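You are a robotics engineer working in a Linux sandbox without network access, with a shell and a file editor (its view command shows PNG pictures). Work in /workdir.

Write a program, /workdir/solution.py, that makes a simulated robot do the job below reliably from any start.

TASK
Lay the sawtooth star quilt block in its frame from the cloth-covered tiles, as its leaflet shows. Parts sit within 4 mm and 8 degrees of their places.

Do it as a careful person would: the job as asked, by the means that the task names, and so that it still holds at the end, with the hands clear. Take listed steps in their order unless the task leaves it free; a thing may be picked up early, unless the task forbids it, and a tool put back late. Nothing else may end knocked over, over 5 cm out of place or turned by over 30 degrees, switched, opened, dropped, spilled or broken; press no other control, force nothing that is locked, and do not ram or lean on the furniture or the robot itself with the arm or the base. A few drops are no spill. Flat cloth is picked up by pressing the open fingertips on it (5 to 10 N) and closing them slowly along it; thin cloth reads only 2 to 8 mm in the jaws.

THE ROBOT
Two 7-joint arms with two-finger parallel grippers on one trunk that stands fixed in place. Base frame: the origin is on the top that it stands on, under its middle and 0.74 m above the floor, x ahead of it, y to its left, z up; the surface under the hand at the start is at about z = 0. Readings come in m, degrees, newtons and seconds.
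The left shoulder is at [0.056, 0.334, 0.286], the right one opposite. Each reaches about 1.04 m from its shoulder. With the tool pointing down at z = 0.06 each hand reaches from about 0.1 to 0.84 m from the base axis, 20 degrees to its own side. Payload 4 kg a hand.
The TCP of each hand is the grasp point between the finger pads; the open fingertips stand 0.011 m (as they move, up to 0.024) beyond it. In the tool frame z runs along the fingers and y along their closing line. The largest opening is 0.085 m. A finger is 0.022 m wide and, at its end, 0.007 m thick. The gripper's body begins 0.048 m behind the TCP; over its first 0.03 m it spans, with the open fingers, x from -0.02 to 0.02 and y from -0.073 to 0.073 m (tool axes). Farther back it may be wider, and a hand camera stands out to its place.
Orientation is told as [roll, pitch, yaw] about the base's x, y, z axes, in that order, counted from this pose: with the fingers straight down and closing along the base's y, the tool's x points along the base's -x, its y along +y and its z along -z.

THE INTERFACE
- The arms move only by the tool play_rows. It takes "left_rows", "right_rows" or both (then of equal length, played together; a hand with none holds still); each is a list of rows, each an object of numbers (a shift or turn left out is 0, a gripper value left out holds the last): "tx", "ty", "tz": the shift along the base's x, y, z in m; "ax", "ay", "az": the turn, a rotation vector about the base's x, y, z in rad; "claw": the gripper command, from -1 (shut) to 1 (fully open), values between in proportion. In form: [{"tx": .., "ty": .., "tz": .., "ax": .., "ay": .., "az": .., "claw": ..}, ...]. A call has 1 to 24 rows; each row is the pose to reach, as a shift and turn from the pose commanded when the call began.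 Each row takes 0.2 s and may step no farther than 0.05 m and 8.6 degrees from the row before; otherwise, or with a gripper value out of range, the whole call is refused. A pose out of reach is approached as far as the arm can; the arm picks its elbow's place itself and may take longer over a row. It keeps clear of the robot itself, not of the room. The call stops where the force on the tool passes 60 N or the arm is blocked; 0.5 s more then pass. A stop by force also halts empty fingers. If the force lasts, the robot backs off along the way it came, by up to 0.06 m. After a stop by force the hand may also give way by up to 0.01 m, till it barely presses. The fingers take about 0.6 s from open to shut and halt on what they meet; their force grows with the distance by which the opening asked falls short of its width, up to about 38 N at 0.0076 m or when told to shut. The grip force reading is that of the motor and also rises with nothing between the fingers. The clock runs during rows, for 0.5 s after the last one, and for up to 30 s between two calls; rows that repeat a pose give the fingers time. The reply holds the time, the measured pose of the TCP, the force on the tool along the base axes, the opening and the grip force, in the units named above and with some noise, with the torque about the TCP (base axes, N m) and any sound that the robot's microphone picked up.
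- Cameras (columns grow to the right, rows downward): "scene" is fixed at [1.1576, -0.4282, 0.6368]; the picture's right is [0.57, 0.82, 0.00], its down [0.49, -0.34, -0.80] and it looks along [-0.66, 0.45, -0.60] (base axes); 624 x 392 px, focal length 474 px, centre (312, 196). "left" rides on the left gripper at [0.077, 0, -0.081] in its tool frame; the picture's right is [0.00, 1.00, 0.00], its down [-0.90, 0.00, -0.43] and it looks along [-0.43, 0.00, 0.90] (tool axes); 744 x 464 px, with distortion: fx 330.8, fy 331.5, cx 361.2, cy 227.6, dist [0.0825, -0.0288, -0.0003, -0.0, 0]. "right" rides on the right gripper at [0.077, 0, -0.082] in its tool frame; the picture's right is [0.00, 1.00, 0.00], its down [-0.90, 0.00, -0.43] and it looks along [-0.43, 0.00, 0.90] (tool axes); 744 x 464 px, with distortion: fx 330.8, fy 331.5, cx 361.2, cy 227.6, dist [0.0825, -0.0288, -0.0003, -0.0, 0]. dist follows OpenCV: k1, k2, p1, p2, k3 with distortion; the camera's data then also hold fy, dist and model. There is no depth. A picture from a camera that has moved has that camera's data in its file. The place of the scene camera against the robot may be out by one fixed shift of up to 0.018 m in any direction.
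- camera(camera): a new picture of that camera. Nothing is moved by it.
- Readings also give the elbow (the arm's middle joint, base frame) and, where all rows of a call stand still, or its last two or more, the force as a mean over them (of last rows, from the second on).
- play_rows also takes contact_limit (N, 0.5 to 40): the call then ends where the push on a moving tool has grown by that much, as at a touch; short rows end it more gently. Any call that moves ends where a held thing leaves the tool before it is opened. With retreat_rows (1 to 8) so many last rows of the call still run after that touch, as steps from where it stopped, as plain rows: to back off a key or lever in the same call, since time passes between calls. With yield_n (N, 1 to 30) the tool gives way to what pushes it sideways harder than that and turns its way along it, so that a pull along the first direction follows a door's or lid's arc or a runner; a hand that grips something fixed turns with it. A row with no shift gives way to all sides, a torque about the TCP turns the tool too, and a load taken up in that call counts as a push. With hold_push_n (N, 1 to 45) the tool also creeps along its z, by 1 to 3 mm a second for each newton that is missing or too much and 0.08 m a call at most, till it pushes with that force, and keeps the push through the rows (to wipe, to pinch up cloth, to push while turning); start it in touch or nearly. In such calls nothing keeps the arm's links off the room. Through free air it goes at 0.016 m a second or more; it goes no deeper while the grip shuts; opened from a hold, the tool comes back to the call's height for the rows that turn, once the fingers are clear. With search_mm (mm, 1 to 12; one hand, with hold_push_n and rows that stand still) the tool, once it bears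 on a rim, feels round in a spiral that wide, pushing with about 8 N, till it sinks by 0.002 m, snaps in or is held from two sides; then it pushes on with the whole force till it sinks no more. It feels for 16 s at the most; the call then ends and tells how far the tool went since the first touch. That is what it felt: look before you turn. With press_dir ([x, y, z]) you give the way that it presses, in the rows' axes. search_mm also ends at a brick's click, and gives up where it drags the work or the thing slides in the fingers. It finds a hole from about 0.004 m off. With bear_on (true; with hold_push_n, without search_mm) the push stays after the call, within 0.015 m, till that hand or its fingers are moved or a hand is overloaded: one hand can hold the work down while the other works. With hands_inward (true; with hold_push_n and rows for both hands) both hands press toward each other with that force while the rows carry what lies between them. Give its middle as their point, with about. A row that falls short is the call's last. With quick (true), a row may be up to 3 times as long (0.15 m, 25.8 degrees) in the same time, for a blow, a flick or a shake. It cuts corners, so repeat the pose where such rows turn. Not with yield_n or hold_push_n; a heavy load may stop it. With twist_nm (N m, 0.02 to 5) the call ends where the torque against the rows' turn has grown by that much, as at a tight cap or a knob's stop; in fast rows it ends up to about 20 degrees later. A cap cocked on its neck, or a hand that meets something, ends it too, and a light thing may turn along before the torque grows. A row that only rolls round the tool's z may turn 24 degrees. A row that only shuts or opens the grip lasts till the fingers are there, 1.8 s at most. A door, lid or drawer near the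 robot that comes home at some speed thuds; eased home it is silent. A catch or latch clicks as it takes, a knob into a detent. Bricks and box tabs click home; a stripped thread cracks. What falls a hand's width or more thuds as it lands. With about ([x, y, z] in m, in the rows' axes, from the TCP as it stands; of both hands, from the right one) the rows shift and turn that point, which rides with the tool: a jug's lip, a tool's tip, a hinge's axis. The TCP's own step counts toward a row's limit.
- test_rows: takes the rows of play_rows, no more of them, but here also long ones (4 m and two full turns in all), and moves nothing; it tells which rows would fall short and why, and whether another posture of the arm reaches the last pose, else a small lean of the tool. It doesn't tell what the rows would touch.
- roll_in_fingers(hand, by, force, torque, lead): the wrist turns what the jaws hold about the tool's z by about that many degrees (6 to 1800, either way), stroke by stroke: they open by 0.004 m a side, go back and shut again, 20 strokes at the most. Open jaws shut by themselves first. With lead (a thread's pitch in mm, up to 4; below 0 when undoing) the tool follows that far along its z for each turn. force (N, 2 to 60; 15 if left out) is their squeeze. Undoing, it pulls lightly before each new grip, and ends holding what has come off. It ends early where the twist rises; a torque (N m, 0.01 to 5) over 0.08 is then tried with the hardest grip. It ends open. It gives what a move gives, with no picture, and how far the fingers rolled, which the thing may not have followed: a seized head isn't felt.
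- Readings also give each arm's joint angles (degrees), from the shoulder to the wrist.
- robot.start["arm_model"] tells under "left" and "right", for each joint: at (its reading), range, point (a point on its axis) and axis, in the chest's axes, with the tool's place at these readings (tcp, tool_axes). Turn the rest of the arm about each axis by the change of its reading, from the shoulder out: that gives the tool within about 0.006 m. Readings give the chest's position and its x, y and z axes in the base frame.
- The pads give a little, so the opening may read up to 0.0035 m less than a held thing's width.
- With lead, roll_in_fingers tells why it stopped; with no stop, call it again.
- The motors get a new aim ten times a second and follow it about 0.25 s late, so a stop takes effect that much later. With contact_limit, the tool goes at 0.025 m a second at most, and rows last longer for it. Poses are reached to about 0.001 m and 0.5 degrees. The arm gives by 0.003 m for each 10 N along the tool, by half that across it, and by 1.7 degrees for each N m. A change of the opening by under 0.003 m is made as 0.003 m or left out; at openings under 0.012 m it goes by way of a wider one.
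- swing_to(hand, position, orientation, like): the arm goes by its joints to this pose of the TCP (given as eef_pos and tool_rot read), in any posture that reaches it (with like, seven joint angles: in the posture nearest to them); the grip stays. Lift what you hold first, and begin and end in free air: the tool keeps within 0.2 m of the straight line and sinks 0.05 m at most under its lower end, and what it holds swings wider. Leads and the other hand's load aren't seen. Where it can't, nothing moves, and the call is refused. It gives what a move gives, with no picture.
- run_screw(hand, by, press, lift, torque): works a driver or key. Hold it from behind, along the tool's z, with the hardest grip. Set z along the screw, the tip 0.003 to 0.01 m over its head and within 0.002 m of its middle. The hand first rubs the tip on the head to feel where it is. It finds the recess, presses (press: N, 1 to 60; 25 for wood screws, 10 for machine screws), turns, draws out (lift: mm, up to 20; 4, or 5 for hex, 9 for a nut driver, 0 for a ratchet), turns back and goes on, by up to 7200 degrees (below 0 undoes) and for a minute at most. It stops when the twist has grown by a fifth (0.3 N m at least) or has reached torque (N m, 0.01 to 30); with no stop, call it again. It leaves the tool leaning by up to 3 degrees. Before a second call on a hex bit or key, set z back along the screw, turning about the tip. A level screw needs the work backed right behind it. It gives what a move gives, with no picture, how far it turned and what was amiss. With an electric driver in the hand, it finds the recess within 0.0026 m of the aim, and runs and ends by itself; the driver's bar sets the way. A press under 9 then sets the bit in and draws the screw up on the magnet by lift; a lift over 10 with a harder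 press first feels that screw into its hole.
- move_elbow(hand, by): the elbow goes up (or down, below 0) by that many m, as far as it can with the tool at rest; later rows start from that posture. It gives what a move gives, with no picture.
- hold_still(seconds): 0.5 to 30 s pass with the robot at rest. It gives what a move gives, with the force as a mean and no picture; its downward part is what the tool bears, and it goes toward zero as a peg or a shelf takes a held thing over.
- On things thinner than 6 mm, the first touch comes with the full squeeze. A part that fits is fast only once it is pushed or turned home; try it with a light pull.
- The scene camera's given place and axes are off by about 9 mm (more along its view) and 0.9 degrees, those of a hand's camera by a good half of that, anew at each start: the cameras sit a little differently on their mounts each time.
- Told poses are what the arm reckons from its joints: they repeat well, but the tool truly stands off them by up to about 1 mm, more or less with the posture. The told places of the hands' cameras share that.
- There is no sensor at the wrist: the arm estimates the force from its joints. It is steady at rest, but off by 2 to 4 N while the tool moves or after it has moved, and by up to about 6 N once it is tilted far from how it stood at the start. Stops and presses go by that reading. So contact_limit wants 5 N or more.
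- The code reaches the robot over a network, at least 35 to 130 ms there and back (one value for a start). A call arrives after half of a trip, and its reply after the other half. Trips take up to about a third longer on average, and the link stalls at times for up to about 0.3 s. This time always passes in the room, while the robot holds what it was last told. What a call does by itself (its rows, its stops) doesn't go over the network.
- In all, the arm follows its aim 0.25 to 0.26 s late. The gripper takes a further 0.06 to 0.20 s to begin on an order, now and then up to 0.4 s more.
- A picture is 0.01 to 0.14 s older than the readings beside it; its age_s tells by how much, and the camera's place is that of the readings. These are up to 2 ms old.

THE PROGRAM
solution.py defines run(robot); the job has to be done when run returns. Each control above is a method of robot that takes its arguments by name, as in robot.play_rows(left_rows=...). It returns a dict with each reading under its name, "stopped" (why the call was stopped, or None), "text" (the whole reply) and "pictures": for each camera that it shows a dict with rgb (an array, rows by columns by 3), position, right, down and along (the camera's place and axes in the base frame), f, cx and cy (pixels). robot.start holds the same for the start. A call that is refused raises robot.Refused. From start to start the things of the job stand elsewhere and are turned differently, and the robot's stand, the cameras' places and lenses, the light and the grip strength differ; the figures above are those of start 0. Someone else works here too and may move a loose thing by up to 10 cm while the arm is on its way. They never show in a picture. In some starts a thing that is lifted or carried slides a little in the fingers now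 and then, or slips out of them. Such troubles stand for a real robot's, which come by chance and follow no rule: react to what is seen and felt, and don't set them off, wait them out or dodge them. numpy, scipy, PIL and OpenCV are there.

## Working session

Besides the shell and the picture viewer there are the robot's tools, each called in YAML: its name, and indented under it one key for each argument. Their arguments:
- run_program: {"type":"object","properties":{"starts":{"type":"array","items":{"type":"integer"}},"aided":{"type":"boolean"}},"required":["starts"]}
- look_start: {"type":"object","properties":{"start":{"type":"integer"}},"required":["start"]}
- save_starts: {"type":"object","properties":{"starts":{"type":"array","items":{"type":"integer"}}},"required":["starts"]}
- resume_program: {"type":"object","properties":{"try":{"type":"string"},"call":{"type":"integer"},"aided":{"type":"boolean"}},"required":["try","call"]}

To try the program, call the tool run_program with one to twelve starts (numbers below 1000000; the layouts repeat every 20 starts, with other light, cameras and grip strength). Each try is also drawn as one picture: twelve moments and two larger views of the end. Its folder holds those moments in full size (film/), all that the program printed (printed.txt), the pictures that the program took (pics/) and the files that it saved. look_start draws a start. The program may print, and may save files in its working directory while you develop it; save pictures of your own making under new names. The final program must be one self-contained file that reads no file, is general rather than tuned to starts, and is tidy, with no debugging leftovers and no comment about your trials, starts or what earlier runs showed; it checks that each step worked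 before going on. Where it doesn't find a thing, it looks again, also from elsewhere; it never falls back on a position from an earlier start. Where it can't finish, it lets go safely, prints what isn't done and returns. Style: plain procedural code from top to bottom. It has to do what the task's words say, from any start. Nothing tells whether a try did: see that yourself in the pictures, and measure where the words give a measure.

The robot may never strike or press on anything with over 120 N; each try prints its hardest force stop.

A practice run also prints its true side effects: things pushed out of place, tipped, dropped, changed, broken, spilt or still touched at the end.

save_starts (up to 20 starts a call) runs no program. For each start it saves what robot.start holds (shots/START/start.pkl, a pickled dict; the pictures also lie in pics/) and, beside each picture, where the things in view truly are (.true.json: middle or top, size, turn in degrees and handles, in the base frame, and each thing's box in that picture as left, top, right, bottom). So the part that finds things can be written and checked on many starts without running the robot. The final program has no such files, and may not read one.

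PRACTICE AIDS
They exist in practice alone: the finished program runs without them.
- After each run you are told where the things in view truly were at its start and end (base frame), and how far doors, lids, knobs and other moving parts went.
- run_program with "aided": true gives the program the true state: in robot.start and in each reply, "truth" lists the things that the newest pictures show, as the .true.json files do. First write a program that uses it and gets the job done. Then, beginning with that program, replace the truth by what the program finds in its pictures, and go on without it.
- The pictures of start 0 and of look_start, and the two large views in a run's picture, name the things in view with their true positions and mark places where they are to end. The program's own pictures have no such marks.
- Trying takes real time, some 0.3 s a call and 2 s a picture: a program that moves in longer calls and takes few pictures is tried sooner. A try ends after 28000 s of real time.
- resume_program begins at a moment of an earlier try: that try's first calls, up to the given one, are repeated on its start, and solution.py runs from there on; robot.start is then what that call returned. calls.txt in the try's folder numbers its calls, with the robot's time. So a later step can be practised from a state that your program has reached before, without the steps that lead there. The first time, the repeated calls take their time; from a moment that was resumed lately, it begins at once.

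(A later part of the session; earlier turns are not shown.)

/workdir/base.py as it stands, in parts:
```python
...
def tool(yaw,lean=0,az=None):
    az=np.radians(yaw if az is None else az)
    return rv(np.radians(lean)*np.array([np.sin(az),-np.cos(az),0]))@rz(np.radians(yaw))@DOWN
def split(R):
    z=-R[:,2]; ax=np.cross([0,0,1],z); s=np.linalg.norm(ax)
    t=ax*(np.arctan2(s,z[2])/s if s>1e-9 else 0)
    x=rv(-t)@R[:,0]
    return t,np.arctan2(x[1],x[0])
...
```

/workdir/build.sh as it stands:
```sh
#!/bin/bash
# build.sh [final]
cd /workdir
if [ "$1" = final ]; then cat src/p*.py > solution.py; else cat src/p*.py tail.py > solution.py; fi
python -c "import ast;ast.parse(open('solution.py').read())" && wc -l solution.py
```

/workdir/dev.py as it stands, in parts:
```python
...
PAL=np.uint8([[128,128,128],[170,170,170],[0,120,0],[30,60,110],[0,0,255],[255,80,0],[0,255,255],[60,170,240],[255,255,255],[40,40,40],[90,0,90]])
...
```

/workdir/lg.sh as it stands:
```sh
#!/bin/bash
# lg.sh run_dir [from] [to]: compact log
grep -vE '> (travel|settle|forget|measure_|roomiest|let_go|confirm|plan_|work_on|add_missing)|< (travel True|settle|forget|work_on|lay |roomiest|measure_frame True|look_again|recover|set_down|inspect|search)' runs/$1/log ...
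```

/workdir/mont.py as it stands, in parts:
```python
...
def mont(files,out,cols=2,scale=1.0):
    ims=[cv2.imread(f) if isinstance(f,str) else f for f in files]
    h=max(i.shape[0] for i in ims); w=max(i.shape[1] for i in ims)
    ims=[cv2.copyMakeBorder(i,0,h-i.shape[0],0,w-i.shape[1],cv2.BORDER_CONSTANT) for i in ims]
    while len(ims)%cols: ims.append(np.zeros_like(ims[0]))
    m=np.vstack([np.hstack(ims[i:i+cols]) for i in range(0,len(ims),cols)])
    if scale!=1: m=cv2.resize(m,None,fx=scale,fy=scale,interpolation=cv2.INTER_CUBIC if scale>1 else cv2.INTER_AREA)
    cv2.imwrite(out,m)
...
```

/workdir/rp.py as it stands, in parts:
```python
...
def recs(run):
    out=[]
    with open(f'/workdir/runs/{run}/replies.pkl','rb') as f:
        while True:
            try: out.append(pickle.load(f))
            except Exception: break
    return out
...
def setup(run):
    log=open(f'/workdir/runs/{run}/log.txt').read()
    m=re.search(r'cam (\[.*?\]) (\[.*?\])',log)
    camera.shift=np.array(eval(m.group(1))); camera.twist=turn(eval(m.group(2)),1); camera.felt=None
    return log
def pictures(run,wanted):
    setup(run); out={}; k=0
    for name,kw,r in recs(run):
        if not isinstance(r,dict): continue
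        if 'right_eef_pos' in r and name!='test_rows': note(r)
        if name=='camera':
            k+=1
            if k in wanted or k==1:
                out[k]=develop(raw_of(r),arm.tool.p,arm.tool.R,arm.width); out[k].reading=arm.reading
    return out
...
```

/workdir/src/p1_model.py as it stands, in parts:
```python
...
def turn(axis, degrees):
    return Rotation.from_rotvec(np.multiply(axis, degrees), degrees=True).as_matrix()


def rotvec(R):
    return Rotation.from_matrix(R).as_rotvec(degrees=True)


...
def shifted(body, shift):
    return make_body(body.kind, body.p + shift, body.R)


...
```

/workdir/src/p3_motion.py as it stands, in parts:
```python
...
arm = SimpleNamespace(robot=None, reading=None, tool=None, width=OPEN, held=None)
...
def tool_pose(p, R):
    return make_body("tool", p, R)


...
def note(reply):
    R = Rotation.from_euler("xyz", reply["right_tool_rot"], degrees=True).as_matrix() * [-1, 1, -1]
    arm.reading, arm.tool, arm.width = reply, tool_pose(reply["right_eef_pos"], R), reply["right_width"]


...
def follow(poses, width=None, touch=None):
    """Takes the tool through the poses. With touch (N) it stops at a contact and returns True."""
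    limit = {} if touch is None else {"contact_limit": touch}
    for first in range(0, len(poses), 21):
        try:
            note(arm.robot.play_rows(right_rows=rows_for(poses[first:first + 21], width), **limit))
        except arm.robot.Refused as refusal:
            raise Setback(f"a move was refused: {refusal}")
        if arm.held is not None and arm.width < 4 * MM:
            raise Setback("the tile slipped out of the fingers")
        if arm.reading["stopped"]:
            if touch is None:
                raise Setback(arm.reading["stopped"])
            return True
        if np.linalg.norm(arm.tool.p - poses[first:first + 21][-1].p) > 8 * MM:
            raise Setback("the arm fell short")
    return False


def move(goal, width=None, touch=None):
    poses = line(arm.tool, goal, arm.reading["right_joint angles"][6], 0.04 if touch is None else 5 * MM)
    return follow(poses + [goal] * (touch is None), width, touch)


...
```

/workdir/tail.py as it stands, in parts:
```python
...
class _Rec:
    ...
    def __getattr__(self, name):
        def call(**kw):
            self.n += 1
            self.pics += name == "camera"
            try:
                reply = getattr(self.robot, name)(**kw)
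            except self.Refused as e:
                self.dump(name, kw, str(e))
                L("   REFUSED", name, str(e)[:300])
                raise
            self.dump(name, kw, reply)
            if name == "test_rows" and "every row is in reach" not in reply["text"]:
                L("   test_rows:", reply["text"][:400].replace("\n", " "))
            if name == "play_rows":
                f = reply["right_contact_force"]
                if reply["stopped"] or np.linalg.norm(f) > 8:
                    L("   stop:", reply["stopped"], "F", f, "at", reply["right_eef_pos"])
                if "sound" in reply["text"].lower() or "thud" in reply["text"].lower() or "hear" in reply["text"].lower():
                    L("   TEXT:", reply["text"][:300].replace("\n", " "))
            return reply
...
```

View /workdir/v/a.png

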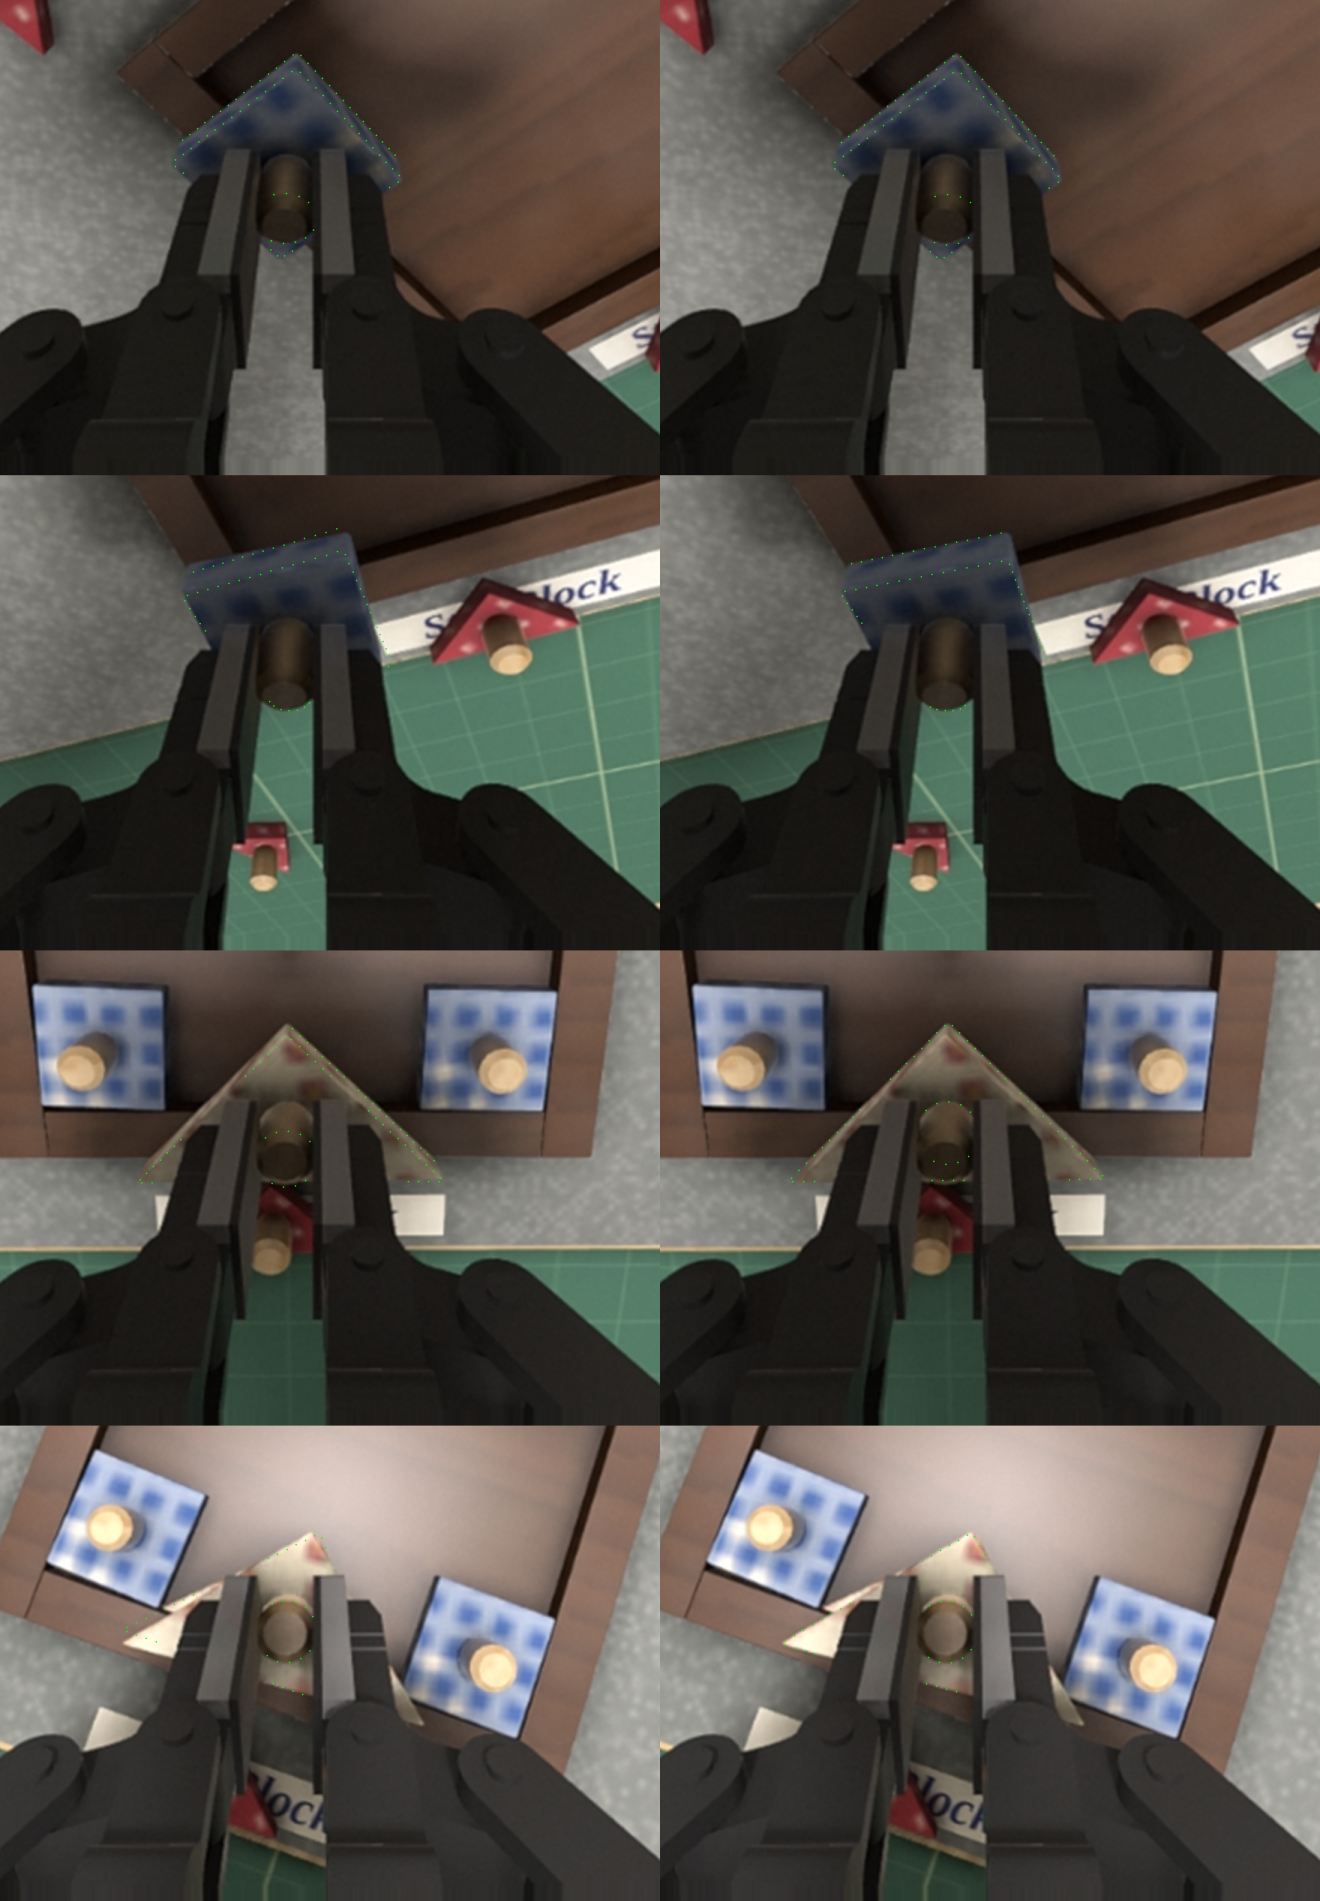

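```bash
cd /workdir && cat > t21.py <<'EOF'
import sys
exec(open('rp.py').read())
R=recs(sys.argv[1])
for n in range(int(sys.argv[2]),int(sys.argv[3])+1):
    name,kw,r=R[n]
    rows=kw.get('right_rows')
    print(n,name,len(rows) if rows else '',{k:round(v,4) for k,v in rows[-1].items()} if rows else kw, {k:v for k,v in kw.items() if k!='right_rows'} if rows else '')
    if isinstance(r,dict) and name=='play_rows': print('     ',r['time'],r['right_eef_pos'],r['right_tool_rot'],r['right_contact_force'],r['right_width'],r['right_joint angles'],r['stopped'], r['text'][:150].split('time:')[0].replace('\n',' ') if len(sys.argv)<5 else r['text'])
EOF
python t21.py 007_start1 150 161; python t21.py 007_start1 159 159 full | cut -c1-400;  python t21.py 007_start1 190 192
```

```text
150 play_rows 3 {'tx': -0.0017, 'ty': -0.007, 'tz': -0.0306, 'ax': 0.2218, 'ay': -0.0353, 'az': 0.0084} {}
      166.6 [0.5369, -0.0361, 0.0626] [2.4, 22.5, -88.8] [0.6, 1.2, 1.3] 0.0129 [4.0, 48.0, -27.1, 94.4, -1.0, 30.6, 70.5] None 
151 play_rows 2 {'tx': -0.0001, 'ty': -0.0011, 'tz': -0.0001, 'ax': 0.0051, 'ay': 0.0048, 'az': -0.0013} {}
      167.6 [0.5371, -0.0377, 0.0628] [1.9, 22.7, -89.5] [-0.1, 0.8, 1.3] 0.0129 [3.5, 48.1, -27.2, 94.3, -1.3, 30.8, 70.4] None 
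152 play_rows 2 {'tx': -0.0003, 'ty': 0.0005, 'tz': -0.0003, 'ax': 0.0017, 'ay': -0.0033, 'az': 0.0075} {}
      168.6 [0.5368, -0.0377, 0.0624] [2.1, 23.2, -88.9] [0.9, 1.8, 1.0] 0.0129 [2.9, 48.3, -27.8, 94.6, -1.3, 30.5, 71.2] None 
153 play_rows 2 {'tx': 0.0, 'ty': 0.0005, 'tz': -0.0094, 'ax': -0.0071, 'ay': -0.0003, 'az': -0.0016} {'contact_limit': 7}
      169.6 [0.5368, -0.0362, 0.0548] [1.9, 22.7, -88.9] [0.7, -0.8, 4.7] 0.0131 [3.8, 49.0, -27.2, 94.2, -0.9, 30.3, 70.8] None 
154 play_rows 2 {'tx': 0.0006, 'ty': -0.0028, 'tz': -0.0023, 'ax': 0.0017, 'ay': -0.0033, 'az': -0.0029} {}
      170.6 [0.5371, -0.0364, 0.0543] [2.2, 22.9, -88.7] [-0.1, 2.1, 6.3] 0.0131 [3.5, 49.1, -27.4, 94.5, -0.8, 29.8, 71.1] None 
155 play_rows 2 {'tx': 0.0003, 'ty': -0.0026, 'tz': -0.0018, 'ax': -0.0019, 'ay': 0.0014, 'az': -0.0044} {}
      171.6 [0.537, -0.0369, 0.0546] [2.2, 23.5, -88.7] [0.1, 5.7, 7.4] 0.0131 [2.8, 49.3, -28.0, 94.8, -1.0, 29.3, 71.7] None 
156 play_rows 2 {'tx': 0.0004, 'ty': -0.0021, 'tz': -0.0021, 'ax': -0.0123, 'ay': 0.0012, 'az': -0.0044} {}
      172.6 [0.5371, -0.0367, 0.0546] [2.3, 22.8, -88.7] [-1.6, 7.3, 12.6] 0.0131 [3.6, 49.0, -27.3, 94.6, -0.8, 29.6, 71.0] None 
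157 play_rows 2 {'tx': 0.0, 'ty': 0.0, 'tz': -0.0051, 'ax': -0.0, 'ay': 0.0, 'az': -0.0} {'contact_limit': 6}
      173.6 [0.5374, -0.0357, 0.0516] [2.5, 23.0, -88.6] [-0.3, 7.6, 15.4] 0.0131 [3.6, 49.4, -27.4, 94.7, -0.7, 29.0, 71.1] None 
158 play_rows 4 {'tx': 0.0, 'ty': 0.0, 'tz': 0.0, 'ax': 0.0, 'ay': 0.0, 'az': 0.0, 'claw': -0.5765} {}
      175.6 [0.5373, -0.0359, 0.0517] [2.3, 22.9, -88.6] [1.5, 0.4, 1.5] 0.0177 [3.6, 49.4, -27.4, 94.6, -0.6, 29.2, 71.0] None 
159 play_rows 2 {'tx': -0.0006, 'ty': -0.0078, 'tz': 0.0184, 'ax': 0.0, 'ay': 0.0, 'az': 0.0} {}
      176.6 [0.5369, -0.0518, 0.0604] [2.4, 21.8, -89.6] [1.0, 2.2, -0.6] 0.0177 [2.7, 47.5, -26.7, 95.7, -0.5, 30.1, 70.5] None 
160 play_rows 4 {'tx': 0.0, 'ty': 0.0, 'tz': 0.0, 'ax': 0.0, 'ay': 0.0, 'az': 0.0, 'claw': -0.5059} {}
      178.1 [0.5369, -0.0517, 0.0603] [2.4, 21.8, -89.6] [1.0, 2.2, -0.6] 0.0207 [2.8, 47.5, -26.7, 95.6, -0.5, 30.2, 70.5] None 
161 play_rows 3 {'tx': -0.002, 'ty': -0.0186, 'tz': 0.0464, 'ax': 0.0, 'ay': 0.0, 'az': 0.0} {}
      179.3 [0.5352, -0.0708, 0.1069] [2.4, 21.8, -89.6] [1.3, -0.5, -0.2] 0.0207 [-0.7, 42.3, -28.7, 95.5, -1.3, 36.0, 71.2] None 
159 play_rows 2 {'tx': -0.0006, 'ty': -0.0078, 'tz': 0.0184, 'ax': 0.0, 'ay': 0.0, 'az': 0.0} {}
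      176.6 [0.5369, -0.0518, 0.0604] [2.4, 21.8, -89.6] [1.0, 2.2, -0.6] 0.0177 [2.7, 47.5, -26.7, 95.7, -0.5, 30.1, 70.5] None time: 176.6
left_eef_pos: [0.2, 0.6198, 0.3901]
left_tool_rot: [0.0, 0.0, -120.1]
left_contact_force: [-0.6, 0.3, -1.9]
left_torque: [0.0, 0.18, 0.02]
left_width: 0.0851
left_gripper_force: 0.0
left_joint angles: [-68.4, 1.1, -4.0, 90.1, 0.0, 88.8, 4.5]
left_elbow: [0.058, 0.339, 0.707]
right_eef_pos: [0.5369, -0.0518, 0.0604]
right_tool_rot: [2.4, 21.8, -89.6]
right_contact_force: [1.0, 2.2, -0.6]
right_torque: [-0.36, 0.4, 0.22]
right_width: 0.0177
right_gripper_force: 0.1
right_joint angles: [2.7, 47.5, -26.7, 95.7, -0.5, 30.1, 70.5]
right_elbow: [0.3679, -0.3209, 0.5721]
right joints allow a turn about the tool's z of: [300.0, -160.0]
chest position: [-0.0002, -0.0, 0.2858]
chest axes: [[1.0, 0.0, 0.0], [0.0, 1.0, 0.0], [0.0, 0.0, 1.0]]
190 play_rows 2 {'tx': -0.0006, 'ty': 0.0002, 'tz': -0.0289, 'ax': 0.0101, 'ay': -0.0083, 'az': -0.0784} {}
      236.0 [0.5402, -0.0328, 0.0765] [1.0, 31.4, -74.6] [-3.5, -1.7, 20.3] 0.0129 [-2.5, 53.4, -31.4, 86.0, -9.7, 43.3, 95.1] None 
191 play_rows 2 {'tx': 0.0, 'ty': 0.0, 'tz': 0.0178, 'ax': 0.0, 'ay': 0.0, 'az': 0.0} {}
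      237.0 [0.5402, -0.0343, 0.0836] [1.0, 30.8, -74.7] [1.2, 0.1, -1.3] 0.0129 [-2.3, 52.4, -31.2, 85.9, -9.5, 44.2, 94.2] None 
192 play_rows 2 {'tx': 0.0, 'ty': 0.0, 'tz': 0.0106, 'ax': 0.0, 'ay': 0.0, 'az': 0.0} {}
      238.1 [0.5401, -0.035, 0.0939] [1.0, 30.9, -74.7] [2.3, -0.1, 0.0] 0.0129 [-2.5, 51.4, -31.4, 85.6, -9.5, 45.3, 93.8] None 
```

```bash
cd /workdir && ./lg.sh 007_start3 50 620 170 | grep -vE '> (pick|lay)|< (plan_|let_go|pick True)' | sed -e 's/held p.*world//' 
```

```text
[ 64.5 n 58 pic 17] < measure_held_tile True  blue(484.6,92.2,56.2 yaw-0.4 tilt0.4) w12.7
[ 71.5 n 66 pic 18] < confirm None blue(482.1,92.8,15.0 yaw-0.3 tilt0.0 q0.97) inframe blue(-58.0,57.7,7.0 yaw-0.2 tilt0.0)
[ 82.8 n 77 pic 20] < measure_held_tile True  blue(597.0,-22.3,55.8 yaw0.4 tilt1.4) w12.7
[ 93.8 n 89 pic 21] < confirm None blue(598.0,-23.2,15.0 yaw-0.2 tilt0.0 q0.93) inframe blue(57.5,-57.6,7.0 yaw-0.0 tilt0.0)
[ 106.1 n 100 pic 23] < measure_held_tile True  blue(484.5,-20.4,56.3 yaw-1.5 tilt6.1) w12.7
[ 112.8 n 108 pic 23] stop: None F [2.4, -1.1, 9.2] at [0.4823, -0.0183, 0.0537]
[ 117.3 n 112 pic 24] < confirm None blue(482.4,-23.8,15.1 yaw-0.3 tilt0.0 q0.94) inframe blue(-58.0,-58.5,7.1 yaw-0.2 tilt0.0)
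[ 130.8 n 124 pic 26] < measure_held_tile True  blue(598.4,93.1,57.3 yaw0.1 tilt2.1) w12.7
[ 139.3 n 133 pic 27] < confirm None blue(598.0,90.6,15.0 yaw0.4 tilt0.0 q0.90) inframe blue(57.2,56.4,7.0 yaw0.9 tilt0.0)
[ 151.7 n 144 pic 29] < measure_held_tile True  cream(540.4,-24.8,57.2 yaw-2.0 tilt12.2) w12.7
[ 159.0 n 152 pic 29] stop: touch row 1 F [1.7, 2.7, 1.5] at [0.5402, -0.0368, 0.0543]
[ 163.5 n 156 pic 30] < confirm None cream(539.9,-26.9,15.0 yaw-0.2 tilt0.0 q0.97) inframe cream(-0.5,-60.9,7.0 yaw0.1 tilt0.0)
[ 182.4 n 168 pic 32] < measure_held_tile True  cream(541.3,94.5,54.9 yaw-179.9 tilt0.6) w12.7
[ 193.1 n 179 pic 33] < confirm None cream(540.0,93.7,15.0 yaw180.0 tilt0.0 q0.99) inframe cream(-0.6,60.4,7.0 yaw-179.7 tilt0.0)
[ 213.5 n 191 pic 35] < measure_held_tile True  cream(479.5,33.9,55.2 yaw-90.0 tilt5.5) w12.7
[ 223.0 n 201 pic 36] < confirm None cream(478.6,32.6,15.0 yaw-90.3 tilt0.0 q0.99) inframe cream(-61.4,-0.8,7.0 yaw-90.0 tilt0.0)
[ 238.2 n 212 pic 38] < measure_held_tile True  cream(599.6,34.1,55.8 yaw90.0 tilt5.1) w12.7
[ 249.8 n 224 pic 39] < confirm None cream(599.9,34.5,15.0 yaw89.8 tilt0.0 q0.96) inframe cream(60.1,1.4,7.0 yaw90.3 tilt0.0)
[ 264.1 n 235 pic 41] < measure_held_tile True  red(514.1,83.5,55.1 yaw-0.7 tilt0.5) w12.7
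[ 273.2 n 245 pic 42] < confirm None red(511.7,84.1,16.8 yaw-0.6 tilt0.7 q0.92) inframe red(-28.9,50.3,8.8 yaw-0.3 tilt0.7)
[ 285.9 n 256 pic 44] < measure_held_tile True  red(492.3,7.3,55.6 yaw90.1 tilt1.4) w12.7
[ 295.9 n 267 pic 45] < confirm None red(489.5,7.5,15.0 yaw89.7 tilt0.0 q0.96) inframe red(-50.8,-26.3,7.0 yaw89.9 tilt0.0)
[ 308.7 n 279 pic 47] < measure_held_tile True  red(513.6,-15.5,55.2 yaw-92.4 tilt6.6) w12.7
[ 320.0 n 291 pic 48] > look_again [0.5127, -0.0165, 0.015]
[ 323.3 n 297 pic 50] < add_missing_tiles None 16 tiles: yellow(745.2,89.3,8.7 yaw66.1 tilt0.0 q0.90) red(242.4,20.8,8.2 yaw44.6 tilt0.0 q0.93) red(201.8,-122.0,4.4 yaw-1
[ 323.3 n 297 pic 50] < confirm None red(512.7,-16.5,15.0 yaw-94.2 tilt0.0 q0.51) inframe red(-27.3,-50.6,7.0 yaw-93.9 tilt0.0)
[ 339.2 n 308 pic 52] < measure_held_tile True  red(589.3,7.6,55.1 yaw0.2 tilt4.4) w13.3
[ 349.6 n 319 pic 53] < confirm None red(589.8,6.4,15.0 yaw-1.4 tilt0.0 q0.94) inframe red(50.2,-27.1,7.0 yaw-1.2 tilt0.0)
[ 363.0 n 330 pic 55] < measure_held_tile True  red(566.6,82.4,55.1 yaw89.4 tilt0.3) w12.7
[ 373.0 n 341 pic 56] < confirm None red(568.5,84.2,15.0 yaw89.8 tilt0.0 q0.90) inframe red(28.1,50.7,7.0 yaw90.5 tilt0.0)
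[ 389.3 n 354 pic 58] < measure_held_tile True  red(511.9,-14.6,54.6 yaw-89.6 tilt3.6) w12.7
[ 389.3 n 355 pic 58] stop: None F [-3.0, -2.2, 18.2] at [0.519, -0.0188, 0.0766]
[ 390.4 n 355 pic 58] ! settle Setback: the arm fell short
[ 390.4 n 355 pic 58] ! lay Setback: the arm fell short
[ 390.4 n 355 pic 58] ! work_on Setback: the arm fell short
[ 390.4 n 355 pic 58] > recover
[ 391.3 n 356 pic 58] ! recover Setback: the arm fell short
[ 391.3 n 356 pic 58] > recover
[ 392.3 n 357 pic 58] > set_down
[ 394.7 n 360 pic 59] < measure_held_tile True  red(488.7,-181.9,54.5 yaw-101.1 tilt25.6) w12.7
[ 400.7 n 366 pic 60] > look_again [0.4906, -0.1828, 0.0046]
[ 406.8 n 372 pic 62] < add_missing_tiles None 16 tiles: yellow(745.2,89.3,8.7 yaw66.1 tilt0.0 q0.90) red(121.4,106.2,8.2 yaw-105.5 tilt0.0 q0.94) red(111.6,-69.0,8.2 yaw
[ 406.8 n 372 pic 62] < confirm None red(490.6,-182.8,4.6 yaw-101.4 tilt25.5 q0.03)
[ 418.6 n 383 pic 64] < measure_held_tile True  red(513.1,-18.2,52.3 yaw-90.0 tilt3.1) w12.7
[ 418.6 n 384 pic 64] stop: None F [-0.3, -0.7, 13.9] at [0.5155, -0.0072, 0.0754]
[ 419.7 n 384 pic 64] ! settle Setback: the arm fell short
[ 419.7 n 384 pic 64] ! lay Setback: the arm fell short
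[ 419.7 n 384 pic 64] ! work_on Setback: the arm fell short
[ 419.7 n 384 pic 64] > recover
[ 420.8 n 385 pic 64] ! recover Setback: the arm fell short
[ 420.8 n 385 pic 64] > recover
[ 421.8 n 386 pic 64] > set_down
[ 423.8 n 389 pic 65] < measure_held_tile True  red(490.5,-181.4,56.6 yaw-99.2 tilt3.8) w12.7
[ 429.8 n 395 pic 66] < confirm None red(488.2,-182.0,-1.0 yaw-99.8 tilt9.4 q0.62)
[ 429.8 n 395 pic 66] > inspect red(488.2,-182.0,-1.0 yaw-99.8 tilt9.4 q0.62)
[ 437.9 n 404 pic 69] < add_missing_tiles None 16 tiles: yellow(745.2,89.3,8.7 yaw66.1 tilt0.0 q0.90) red(121.4,106.2,8.2 yaw-105.5 tilt0.0 q0.94) red(111.6,-69.0,8.2 yaw
[ 450.1 n 415 pic 71] < measure_held_tile True  red(515.3,-15.1,54.5 yaw-90.3 tilt1.2) w12.7
[ 450.1 n 416 pic 71] stop: None F [-4.1, -4.9, 19.3] at [0.5147, -0.0123, 0.0754]
[ 451.2 n 416 pic 71] ! settle Setback: the arm fell short
[ 451.2 n 416 pic 71] ! lay Setback: the arm fell short
[ 451.2 n 416 pic 71] ! work_on Setback: the arm fell short
[ 451.2 n 416 pic 71] > recover
[ 452.1 n 417 pic 71] ! recover Setback: the arm fell short
[ 452.1 n 417 pic 71] > recover
[ 453.0 n 418 pic 71] > set_down
[ 454.9 n 421 pic 72] < measure_held_tile True  red(490.5,-180.2,56.9 yaw-99.4 tilt1.7) w12.7
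[ 460.9 n 427 pic 73] < confirm None red(490.6,-178.2,0.0 yaw-101.4 tilt0.0 q0.85)
[ 471.4 n 438 pic 75] < measure_held_tile True  red(512.9,-15.9,54.8 yaw-90.2 tilt0.7) w12.7
[ 471.4 n 439 pic 75] stop: None F [-4.4, -6.0, 21.3] at [0.5143, -0.0136, 0.0754]
[ 472.5 n 439 pic 75] ! settle Setback: the arm fell short
[ 472.5 n 439 pic 75] ! lay Setback: the arm fell short
[ 472.5 n 439 pic 75] ! work_on Setback: the arm fell short
[ 472.5 n 439 pic 75] > recover
[ 473.4 n 440 pic 75] ! recover Setback: the arm fell short
[ 473.4 n 440 pic 75] > recover
[ 474.4 n 441 pic 75] > set_down
[ 476.2 n 444 pic 76] < measure_held_tile True  red(490.1,-180.2,56.7 yaw-98.6 tilt2.2) w12.7
[ 482.2 n 450 pic 77] < confirm None red(489.7,-178.1,0.0 yaw-99.6 tilt0.0 q0.87)
[ 493.3 n 462 pic 79] < measure_held_tile True  red(513.5,-15.4,54.9 yaw-92.3 tilt5.6) w12.7
[ 493.3 n 463 pic 79] stop: None F [-5.1, -3.6, 20.8] at [0.5129, -0.011, 0.0757]
[ 494.4 n 463 pic 79] ! settle Setback: the arm fell short
[ 494.4 n 463 pic 79] ! lay Setback: the arm fell short
[ 494.4 n 463 pic 79] ! work_on Setback: the arm fell short
[ 494.4 n 463 pic 79] > recover
[ 495.4 n 464 pic 79] ! recover Setback: the arm fell short
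[ 495.4 n 464 pic 79] > recover
[ 496.3 n 465 pic 79] > set_down
[ 498.8 n 468 pic 80] < measure_held_tile True  red(489.6,-181.0,56.3 yaw-139.1 tilt2.6) w12.7
[ 504.6 n 474 pic 81] < confirm None red(491.2,-179.4,0.0 yaw-138.8 tilt0.0 q0.86)
[ 515.3 n 485 pic 83] < measure_held_tile True  red(565.9,-15.9,55.0 yaw179.9 tilt0.8) w12.7
[ 527.3 n 497 pic 84] < confirm None red(567.9,-15.6,15.0 yaw179.4 tilt0.0 q0.79) inframe red(28.3,-49.4,7.0 yaw179.8 tilt0.0)
[ 541.0 n 508 pic 86] < measure_held_tile True  red(589.0,59.6,55.1 yaw-89.7 tilt3.9) w12.7
[ 551.6 n 517 pic 86] ! let_go Setback: the arm fell short
[ 551.6 n 517 pic 86] ! lay Setback: the arm fell short
[ 551.6 n 517 pic 86] ! work_on Setback: the arm fell short
[ 551.6 n 517 pic 86] > recover
[ 553.0 n 518 pic 86] > look_again [0.5919, 0.0697, 0.0683]
[ 557.2 n 524 pic 88] < add_missing_tiles None 15 tiles: yellow(745.2,89.3,8.7 yaw66.1 tilt0.0 q0.90) red(121.4,106.2,8.2 yaw-105.5 tilt0.0 q0.94)
[ 571.4 n 535 pic 90] < measure_held_tile True  red(492.4,60.3,55.2 yaw180.0 tilt0.3) w12.7
[ 580.6 n 545 pic 91] < confirm None red(490.1,62.6,15.0 yaw179.7 tilt0.0 q1.00) inframe red(-50.2,28.8,7.0 yaw180.0 tilt0.0)
[ 580.6 n 545 pic 91] > search red
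[ 600.1 n 572 pic100] < add_missing_tiles None 15 tiles: yellow(745.2,89.3,8.7 yaw66.1 tilt0.0 q0.90)
[ 618.7 n 596 pic108] < add_missing_tiles None 15 tiles: yellow(745.2,89.3,8.7 yaw66.1 tilt0.0 q0.90)
[ 618.7 n 596 pic108] ! search Setback: a red tile is nowhere to be seen
[ 618.7 n 596 pic108] ! work_on Setback: a red tile is nowhere to be seen
[ 618.7 n 596 pic108] > recover
[ 618.7 n 596 pic108] > look_again [0.7932, 0.1281, 0.1811]
```

```bash
cd /workdir && cat > t22.py <<'EOF'
import sys
exec(open('rp.py').read())
for run in sys.argv[1:]:
    R=recs(run); note(R[0][2]); C=shifted(arm.tool,0); e1=[];e2=[]
    for n,(name,kw,r) in enumerate(R):
        if name!='play_rows' or not isinstance(r,dict) or 'right_rows' not in kw: continue
        M=arm.tool; row=kw['right_rows'][-1]; d=np.array([row[k] for k in('tx','ty','tz')]); w=turn(np.degrees([row[k] for k in('ax','ay','az')]),1)
        note(r); C=tool_pose(C.p+d,w@C.R)
        a=(arm.tool.p-M.p-d)*1000; b=(arm.tool.p-C.p)*1000
        ra=rotvec(arm.tool.R@(w@M.R).T); rb=rotvec(arm.tool.R@C.R.T)
        if n<135: print(n,len(kw['right_rows']),'cl' if 'contact_limit' in kw else '  ',np.round(d*1000,1),'meas',np.round(a,1),np.round(ra,1),'cmd',np.round(b,1),np.round(rb,1),'STOP' if r['stopped'] else '')
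EOF
python t22.py 007_start1 | sed -n '1,6p;14,70p'
```

```text
4 13    [  89.1  161.1 -101.5] meas [-0.1 -0.1 -0.4] [-0.1  0.2 -0.2] cmd [-0.1 -0.1 -0.4] [-0.1  0.2 -0.2] 
7 7    [ 20.1 -33.2 -59.6] meas [0.4 0.3 0.2] [ 0.  -0.3  0.4] cmd [ 0.3  0.2 -0.2] [-0.2 -0.2  0.2] 
10 12    [-50.4  39.7 -10.2] meas [-0.3 -0.1  0.7] [ 0.2 -0.1 -0.2] cmd [-0.   0.1  0.5] [-0.1  0.1  0. ] 
13 10    [ 60.3 -59.9  19.3] meas [-0.2 -0.3 -0.5] [-0.1 -0.2 -0.1] cmd [-0.2 -0.2  0. ] [-0.1 -0.1 -0.1] 
16 10    [-39.8  60.3 -19.5] meas [-0.7  0.1 -0.3] [ 0.1  0.  -0. ] cmd [-0.9 -0.1 -0.3] [-0.   0.  -0.1] 
19 10    [-19.3 -50.1  10.3] meas [ 0.3 -0.3  0.3] [ 0.1 -0.  -0. ] cmd [-0.6 -0.5 -0. ] [ 0.   0.  -0.1] 
43 6    [ 120.  -140.3    0. ] meas [-0.1 -1.   0.3] [ 0.2 -0.1 -0. ] cmd [-0.2 -0.8  0.2] [ 0.1 -0.1  0.1] 
46 6    [ 20.1 151.   -0.3] meas [ 0.1  0.9 -0.7] [-0.2  0.2 -0. ] cmd [-0.1  0.1 -0.5] [-0.1  0.1  0.1] 
49 9    [-246.1  105.3 -104.3] meas [-0.4  0.4  0.2] [ 0.1  0.  -0.1] cmd [-0.5  0.5 -0.3] [0.  0.1 0. ] 
51 2    [  2.8   2.8 -27.9] meas [-0.  -0.8 -0.2] [ 0.1  0.  -0.1] cmd [-0.5 -0.2 -0.6] [ 0.2  0.1 -0.1] 
52 5 cl [  2.6   3.6 -21.4] meas [ 0.6 -0.5 -0.1] [ 0.1  0.  -0.1] cmd [ 0.2 -0.7 -0.6] [ 0.3  0.1 -0.2] 
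53 4    [0. 0. 0.] meas [0.1 0.9 1.2] [-0.2 -0.5 -0.1] cmd [0.3 0.2 0.6] [ 0.1 -0.4 -0.3] 
54 2    [ 0.  0. 12.] meas [-0.8 -0.6 -0.5] [-0.2  0.3  0.1] cmd [-0.5 -0.4  0.1] [-0.  -0.2 -0.2] 
55 2    [ 0.   0.  36.6] meas [0.8 0.7 0.5] [ 0.  -0.1 -0. ] cmd [0.3 0.3 0.6] [-0.  -0.3 -0.2] 
57 5    [ 16.3 -73.3  -0.6] meas [-0.6 -0.4  0.1] [-0.   0.5  0. ] cmd [-0.3 -0.1  0.7] [ 0.1  0.2 -0.2] 
59 2    [ -2.7  -1.7 -30.5] meas [ 0.6  0.  -0.5] [-0.2 -0.3  0.3] cmd [ 0.4 -0.1  0.2] [-0.1 -0.   0.1] 
60 2    [-0.6 -0.   0.5] meas [ 0.2  0.1 -0.7] [-0.1  0.  -0.1] cmd [ 0.6  0.  -0.4] [-0.1 -0.   0. ] 
61 2 cl [-0.2 -0.1 -8.8] meas [-0.8 -0.5 -0.1] [-0.1  0.  -0.1] cmd [-0.2 -0.5 -0.5] [-0.2 -0.  -0.1] 
62 2    [ 2.6  2.3 -0.4] meas [0.2 0.6 0.5] [-0.1  0.  -0.1] cmd [0.1 0.2 0. ] [-0.2  0.  -0.2] 
63 2    [-0.2 -0.6 -0.5] meas [-0.1 -0.4  0.1] [ 0.  -0.  -0.1] cmd [-0.  -0.2  0.1] [-0.2 -0.  -0.2] 
64 2    [ 0.1  0.4 -0.1] meas [-0.2  0.7  0.3] [-0.1  0.  -0.1] cmd [-0.2  0.5  0.5] [-0.2 -0.  -0.3] 
65 1 cl [ 0.   0.  -3.3] meas [0.2 0.  3.2] [0.2 0.2 0. ] cmd [0.  0.5 3.7] [-0.1  0.2 -0.3] 
66 4    [0. 0. 0.] meas [-0.1 -0.1  0. ] [-0.2 -0.2 -0. ] cmd [-0.1  0.4  3.7] [-0.2 -0.  -0.3] 
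67 2    [-1.7 -2.8 19.7] meas [-0.3 -0.5 -3.4] [ 0.1 -0.  -0. ] cmd [-0.3 -0.   0.3] [-0.1 -0.  -0.3] 
68 2    [-2.6 -4.3 29.6] meas [ 0.5 -0.3  0.2] [0. 0. 0.] cmd [ 0.2 -0.3  0.5] [-0.1 -0.  -0.3] 
71 7    [-203.1   67.2   -6.5] meas [-0.5  0.2  0.2] [-0.  -0.2  0.4] cmd [-0.4 -0.2  0.7] [-0.1 -0.3  0.1] 
73 2    [  0.8  -1.  -28.3] meas [ 0.3 -0.1 -0.3] [ 0.2  0.3 -0.3] cmd [-0.  -0.3  0.4] [ 0.1 -0.  -0.2] 
74 5 cl [ -0.3   0.1 -21.7] meas [ 0.4  0.1 -0.8] [-0.  -0.1  0.2] cmd [ 0.4 -0.2 -0.4] [ 0.1 -0.1  0.1] 
75 4    [0. 0. 0.] meas [0. 0. 0.] [0. 0. 0.] cmd [ 0.4 -0.2 -0.4] [ 0.1 -0.1  0.1] 
76 2    [ 0.  0. 12.] meas [-0.1  0.   0. ] [0. 0. 0.] cmd [ 0.3 -0.2 -0.4] [ 0.1 -0.1  0.1] 
77 2    [ 0.  0. 36.] meas [-0.5  0.1  1.1] [0. 0. 0.] cmd [-0.2 -0.1  0.7] [ 0.1 -0.1  0.1] 
79 7    [ 95.1 -57.2  -1.1] meas [ 0.9 -0.2 -0.7] [-0.1 -0.1 -0.2] cmd [ 0.7 -0.3 -0. ] [-0.1 -0.2 -0.1] 
81 2    [  0.   -0.6 -28.4] meas [-1.  -0.  -0.3] [-0.1  0.5 -0. ] cmd [-0.3 -0.3 -0.3] [-0.2  0.2 -0.2] 
82 2    [1.  0.  0.3] meas [0.2 0.7 0.4] [ 0.1 -0.3 -0. ] cmd [-0.1  0.4  0.1] [-0.1 -0.1 -0.2] 
83 2    [-0.2 -0.7 -0.4] meas [ 0.7 -0.6  0.2] [ 0.1 -0.3 -0. ] cmd [ 0.6 -0.2  0.3] [ 0.1 -0.4 -0.2] 
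84 2 cl [-0.7  0.6 -9.7] meas [-0.6  0.1 -0.7] [-0.1  0.4 -0. ] cmd [-0.1 -0.1 -0.4] [-0.   0.  -0.3] 
85 2    [-1.2  1.7  0.2] meas [0.7 0.1 0.4] [-0.2 -0.1  0.5] cmd [ 0.6 -0.1 -0. ] [-0.2 -0.1  0.2] 
86 2    [-0.7 -0.1 -0.4] meas [-0.6  0.1  0.4] [ 0.2  0.1 -0.4] cmd [0.  0.  0.4] [-0.1 -0.  -0.2] 
87 2    [ 0.6 -0.1 -0.4] meas [ 0.2 -0.5 -0.1] [0.2 0.1 0.1] cmd [ 0.2 -0.5  0.2] [ 0.1  0.  -0.1] 
88 1 cl [ 0.   0.  -2.9] meas [0.4 0.3 1.5] [-0.   0.1  0.1] cmd [ 0.6 -0.2  1.7] [ 0.1  0.2 -0. ] 
89 4    [0. 0. 0.] meas [-0.2 -0.2 -1.4] [-0.2 -0.4 -0. ] cmd [ 0.4 -0.4  0.3] [-0.1 -0.2 -0. ] 
90 2    [-0.5  0.3 20. ] meas [0.2 0.2 0.3] [0. 0. 0.] cmd [ 0.6 -0.2  0.6] [-0.1 -0.2 -0. ] 
91 2    [-0.8  0.4 30. ] meas [-0.6 -0.  -0.5] [0. 0. 0.] cmd [ 0.  -0.2  0.2] [-0.1 -0.2 -0. ] 
94 7    [-222.    27.4   -3.1] meas [-0.5  0.5  0.1] [-0.  -0.  -0.1] cmd [-0.5  0.3  0.2] [-0.  -0.2 -0.1] 
96 2    [ -1.7  -5.3 -28.8] meas [ 0.5 -0.9 -0.6] [-0.3 -0.1 -0.2] cmd [ 0.  -0.6 -0.4] [-0.3 -0.3 -0.3] 
97 2    [-0.5  0.9  0.6] meas [0.1 0.2 0.8] [0.4 0.2 0.3] cmd [ 0.1 -0.4  0.4] [ 0.1 -0.2 -0. ] 
98 5 cl [ -1.6  -3.7 -22.4] meas [-0.3  0.1 -0.8] [-0.2  0.4 -0.2] cmd [-0.2 -0.2 -0.4] [-0.1  0.2 -0.2] 
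99 4    [0. 0. 0.] meas [0.  0.1 0.2] [0. 0. 0.] cmd [-0.2 -0.1 -0.2] [-0.1  0.2 -0.2] 
100 2    [ 0.  0. 12.] meas [ 0.  -0.3 -0.2] [0. 0. 0.] cmd [-0.2 -0.4 -0.4] [-0.1  0.2 -0.2] 
101 2    [ 0.   0.  36.2] meas [0.2 0.5 0.5] [0. 0. 0.] cmd [-0.   0.1  0.1] [-0.1  0.2 -0.2] 
103 8    [ 228.3 -131.9   -0.5] meas [ 0.4 -0.1 -0.4] [-0.2 -0.6  0.1] cmd [ 0.4  0.  -0.2] [-0.3 -0.3 -0.1] 
105 3    [  3.    4.6 -29. ] meas [-0.7  0.   0.4] [ 0.2  0.4 -0.2] cmd [-0.3  0.   0.2] [-0.1  0.1 -0.2] 
106 2    [ 0.7 -0.  -0.4] meas [ 0.2 -0.3  0.2] [ 0.  -0.1  0.3] cmd [-0.1 -0.2  0.5] [-0.1 -0.1  0. ] 
107 2 cl [-0.2  0.3 -9.7] meas [ 0.2 -0.1  0.6] [ 0.  -0.  -0.2] cmd [ 0.1 -0.3  1.1] [-0.1 -0.1 -0.2] 
108 2    [-2.  -1.7 -1.1] meas [1.6 1.4 0.9] [ 0.2 -0.4  0.2] cmd [1.7 1.2 2.1] [ 0.2 -0.5  0. ] 
109 2    [-1.6 -1.4 -0.9] meas [0.6 1.3 0.7] [ 0.4 -0.2 -0. ] cmd [2.4 2.5 2.8] [ 0.6 -0.7  0. ] 
110 2    [-0.6 -1.3 -0.7] meas [-0.3  0.3  0.8] [0.2 0.1 0.2] cmd [2.1 2.8 3.6] [ 0.7 -0.6  0.2] 
111 1 cl [ 0.   0.  -3.8] meas [-0.2 -0.2  2.9] [-0.1 -0.1 -0.1] cmd [1.9 2.6 6.6] [ 0.6 -0.6  0.2] STOP
112 4    [0. 0. 0.] meas [0. 0. 0.] [0. 0. 0.] cmd [1.9 2.6 6.6] [ 0.6 -0.6  0.2] 
113 2    [ 2.3  6.1 18.9] meas [-0.1  0.3  0.1] [0. 0. 0.] cmd [1.8 2.9 6.7] [ 0.6 -0.6  0.2] 
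114 2    [ 3.5  9.2 28.3] meas [ 0.1 -0.1  0.1] [0. 0. 0.] cmd [1.9 2.8 6.7] [ 0.6 -0.6  0.2] 
117 10    [-333.8  102.2   -4.6] meas [ 0.1 -0.3  0.3] [-0.2 -0.   0. ] cmd [2.  2.5 7. ] [-0.  -0.9  0.1] 
119 2    [ -4.7  -3.5 -29.4] meas [ 0.1  0.1 -0.7] [0.2 0.1 0. ] cmd [2.1 2.6 6.3] [ 0.2 -0.8  0.1] 
```

```bash
cd /workdir && grep "real sec" runs/007_start*/log.txt
cat > t20.py <<'EOF'
exec(open('rp.py').read())
run='007_start3'
log=setup(run).splitlines()
P=pictures(run,[42,48,49,50,59,60,66,84])
ims=[]
for k in (42,48,84,49):
    ims.append(np.vstack([P[k].rgb[...,::-1],PAL[P[k].labels]]))
mont(ims,'v/a.png',2,1.0)
EOF
timeout 100 python t20.py; python -c "
import json,glob
print(open(glob.glob('/workdir/shots/0/pics/*right*.true.json')[0] if glob.glob('/workdir/shots/0/pics/*right*.true.json') else glob.glob('/workdir/shots/0/**/*.true.json',recursive=True)[0]).read()[:700])"
```

```text
runs/007_start1/log.txt:[  441.6 n 391 pic 69] real seconds 935.7348210811615
runs/007_start3/log.txt:[  756.0 n 769 pic165] real seconds 1520.4186899662018
{"time_s": 0.0, "things": [{"name": "block frame", "centre": [0.54, 0.035, 0.016], "size": [0.185, 0.185, 0.015], "yaw": 0.0, "tilt": 0, "foot_top_z": [0.008, 0.023], "box": [377, 129, 546, 272]}, {"name": "large square tile", "centre": [0.715, 0.09, 0.021], "size": [0.075, 0.075, 0.026], "yaw": 6.0, "tilt": 0, "foot_top_z": [0.008, 0.034], "box": [448, 289, 503, 338]}, {"name": "small square tile", "centre": [0.265, 0.119, 0.021], "size": [0.037, 0.037, 0.026], "yaw": 36.0, "tilt": 0, "foot_top_z": [0.008, 0.034]}, {"name": "large triangle tile", "centre": [0.715, -0.012, 0.021], "size": [0.074, 0.037, 0.026], "yaw": -6.0, "tilt": 0, "foot_top_z": [0.008, 0.034], "box": [391, 292, 419, 334]
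```

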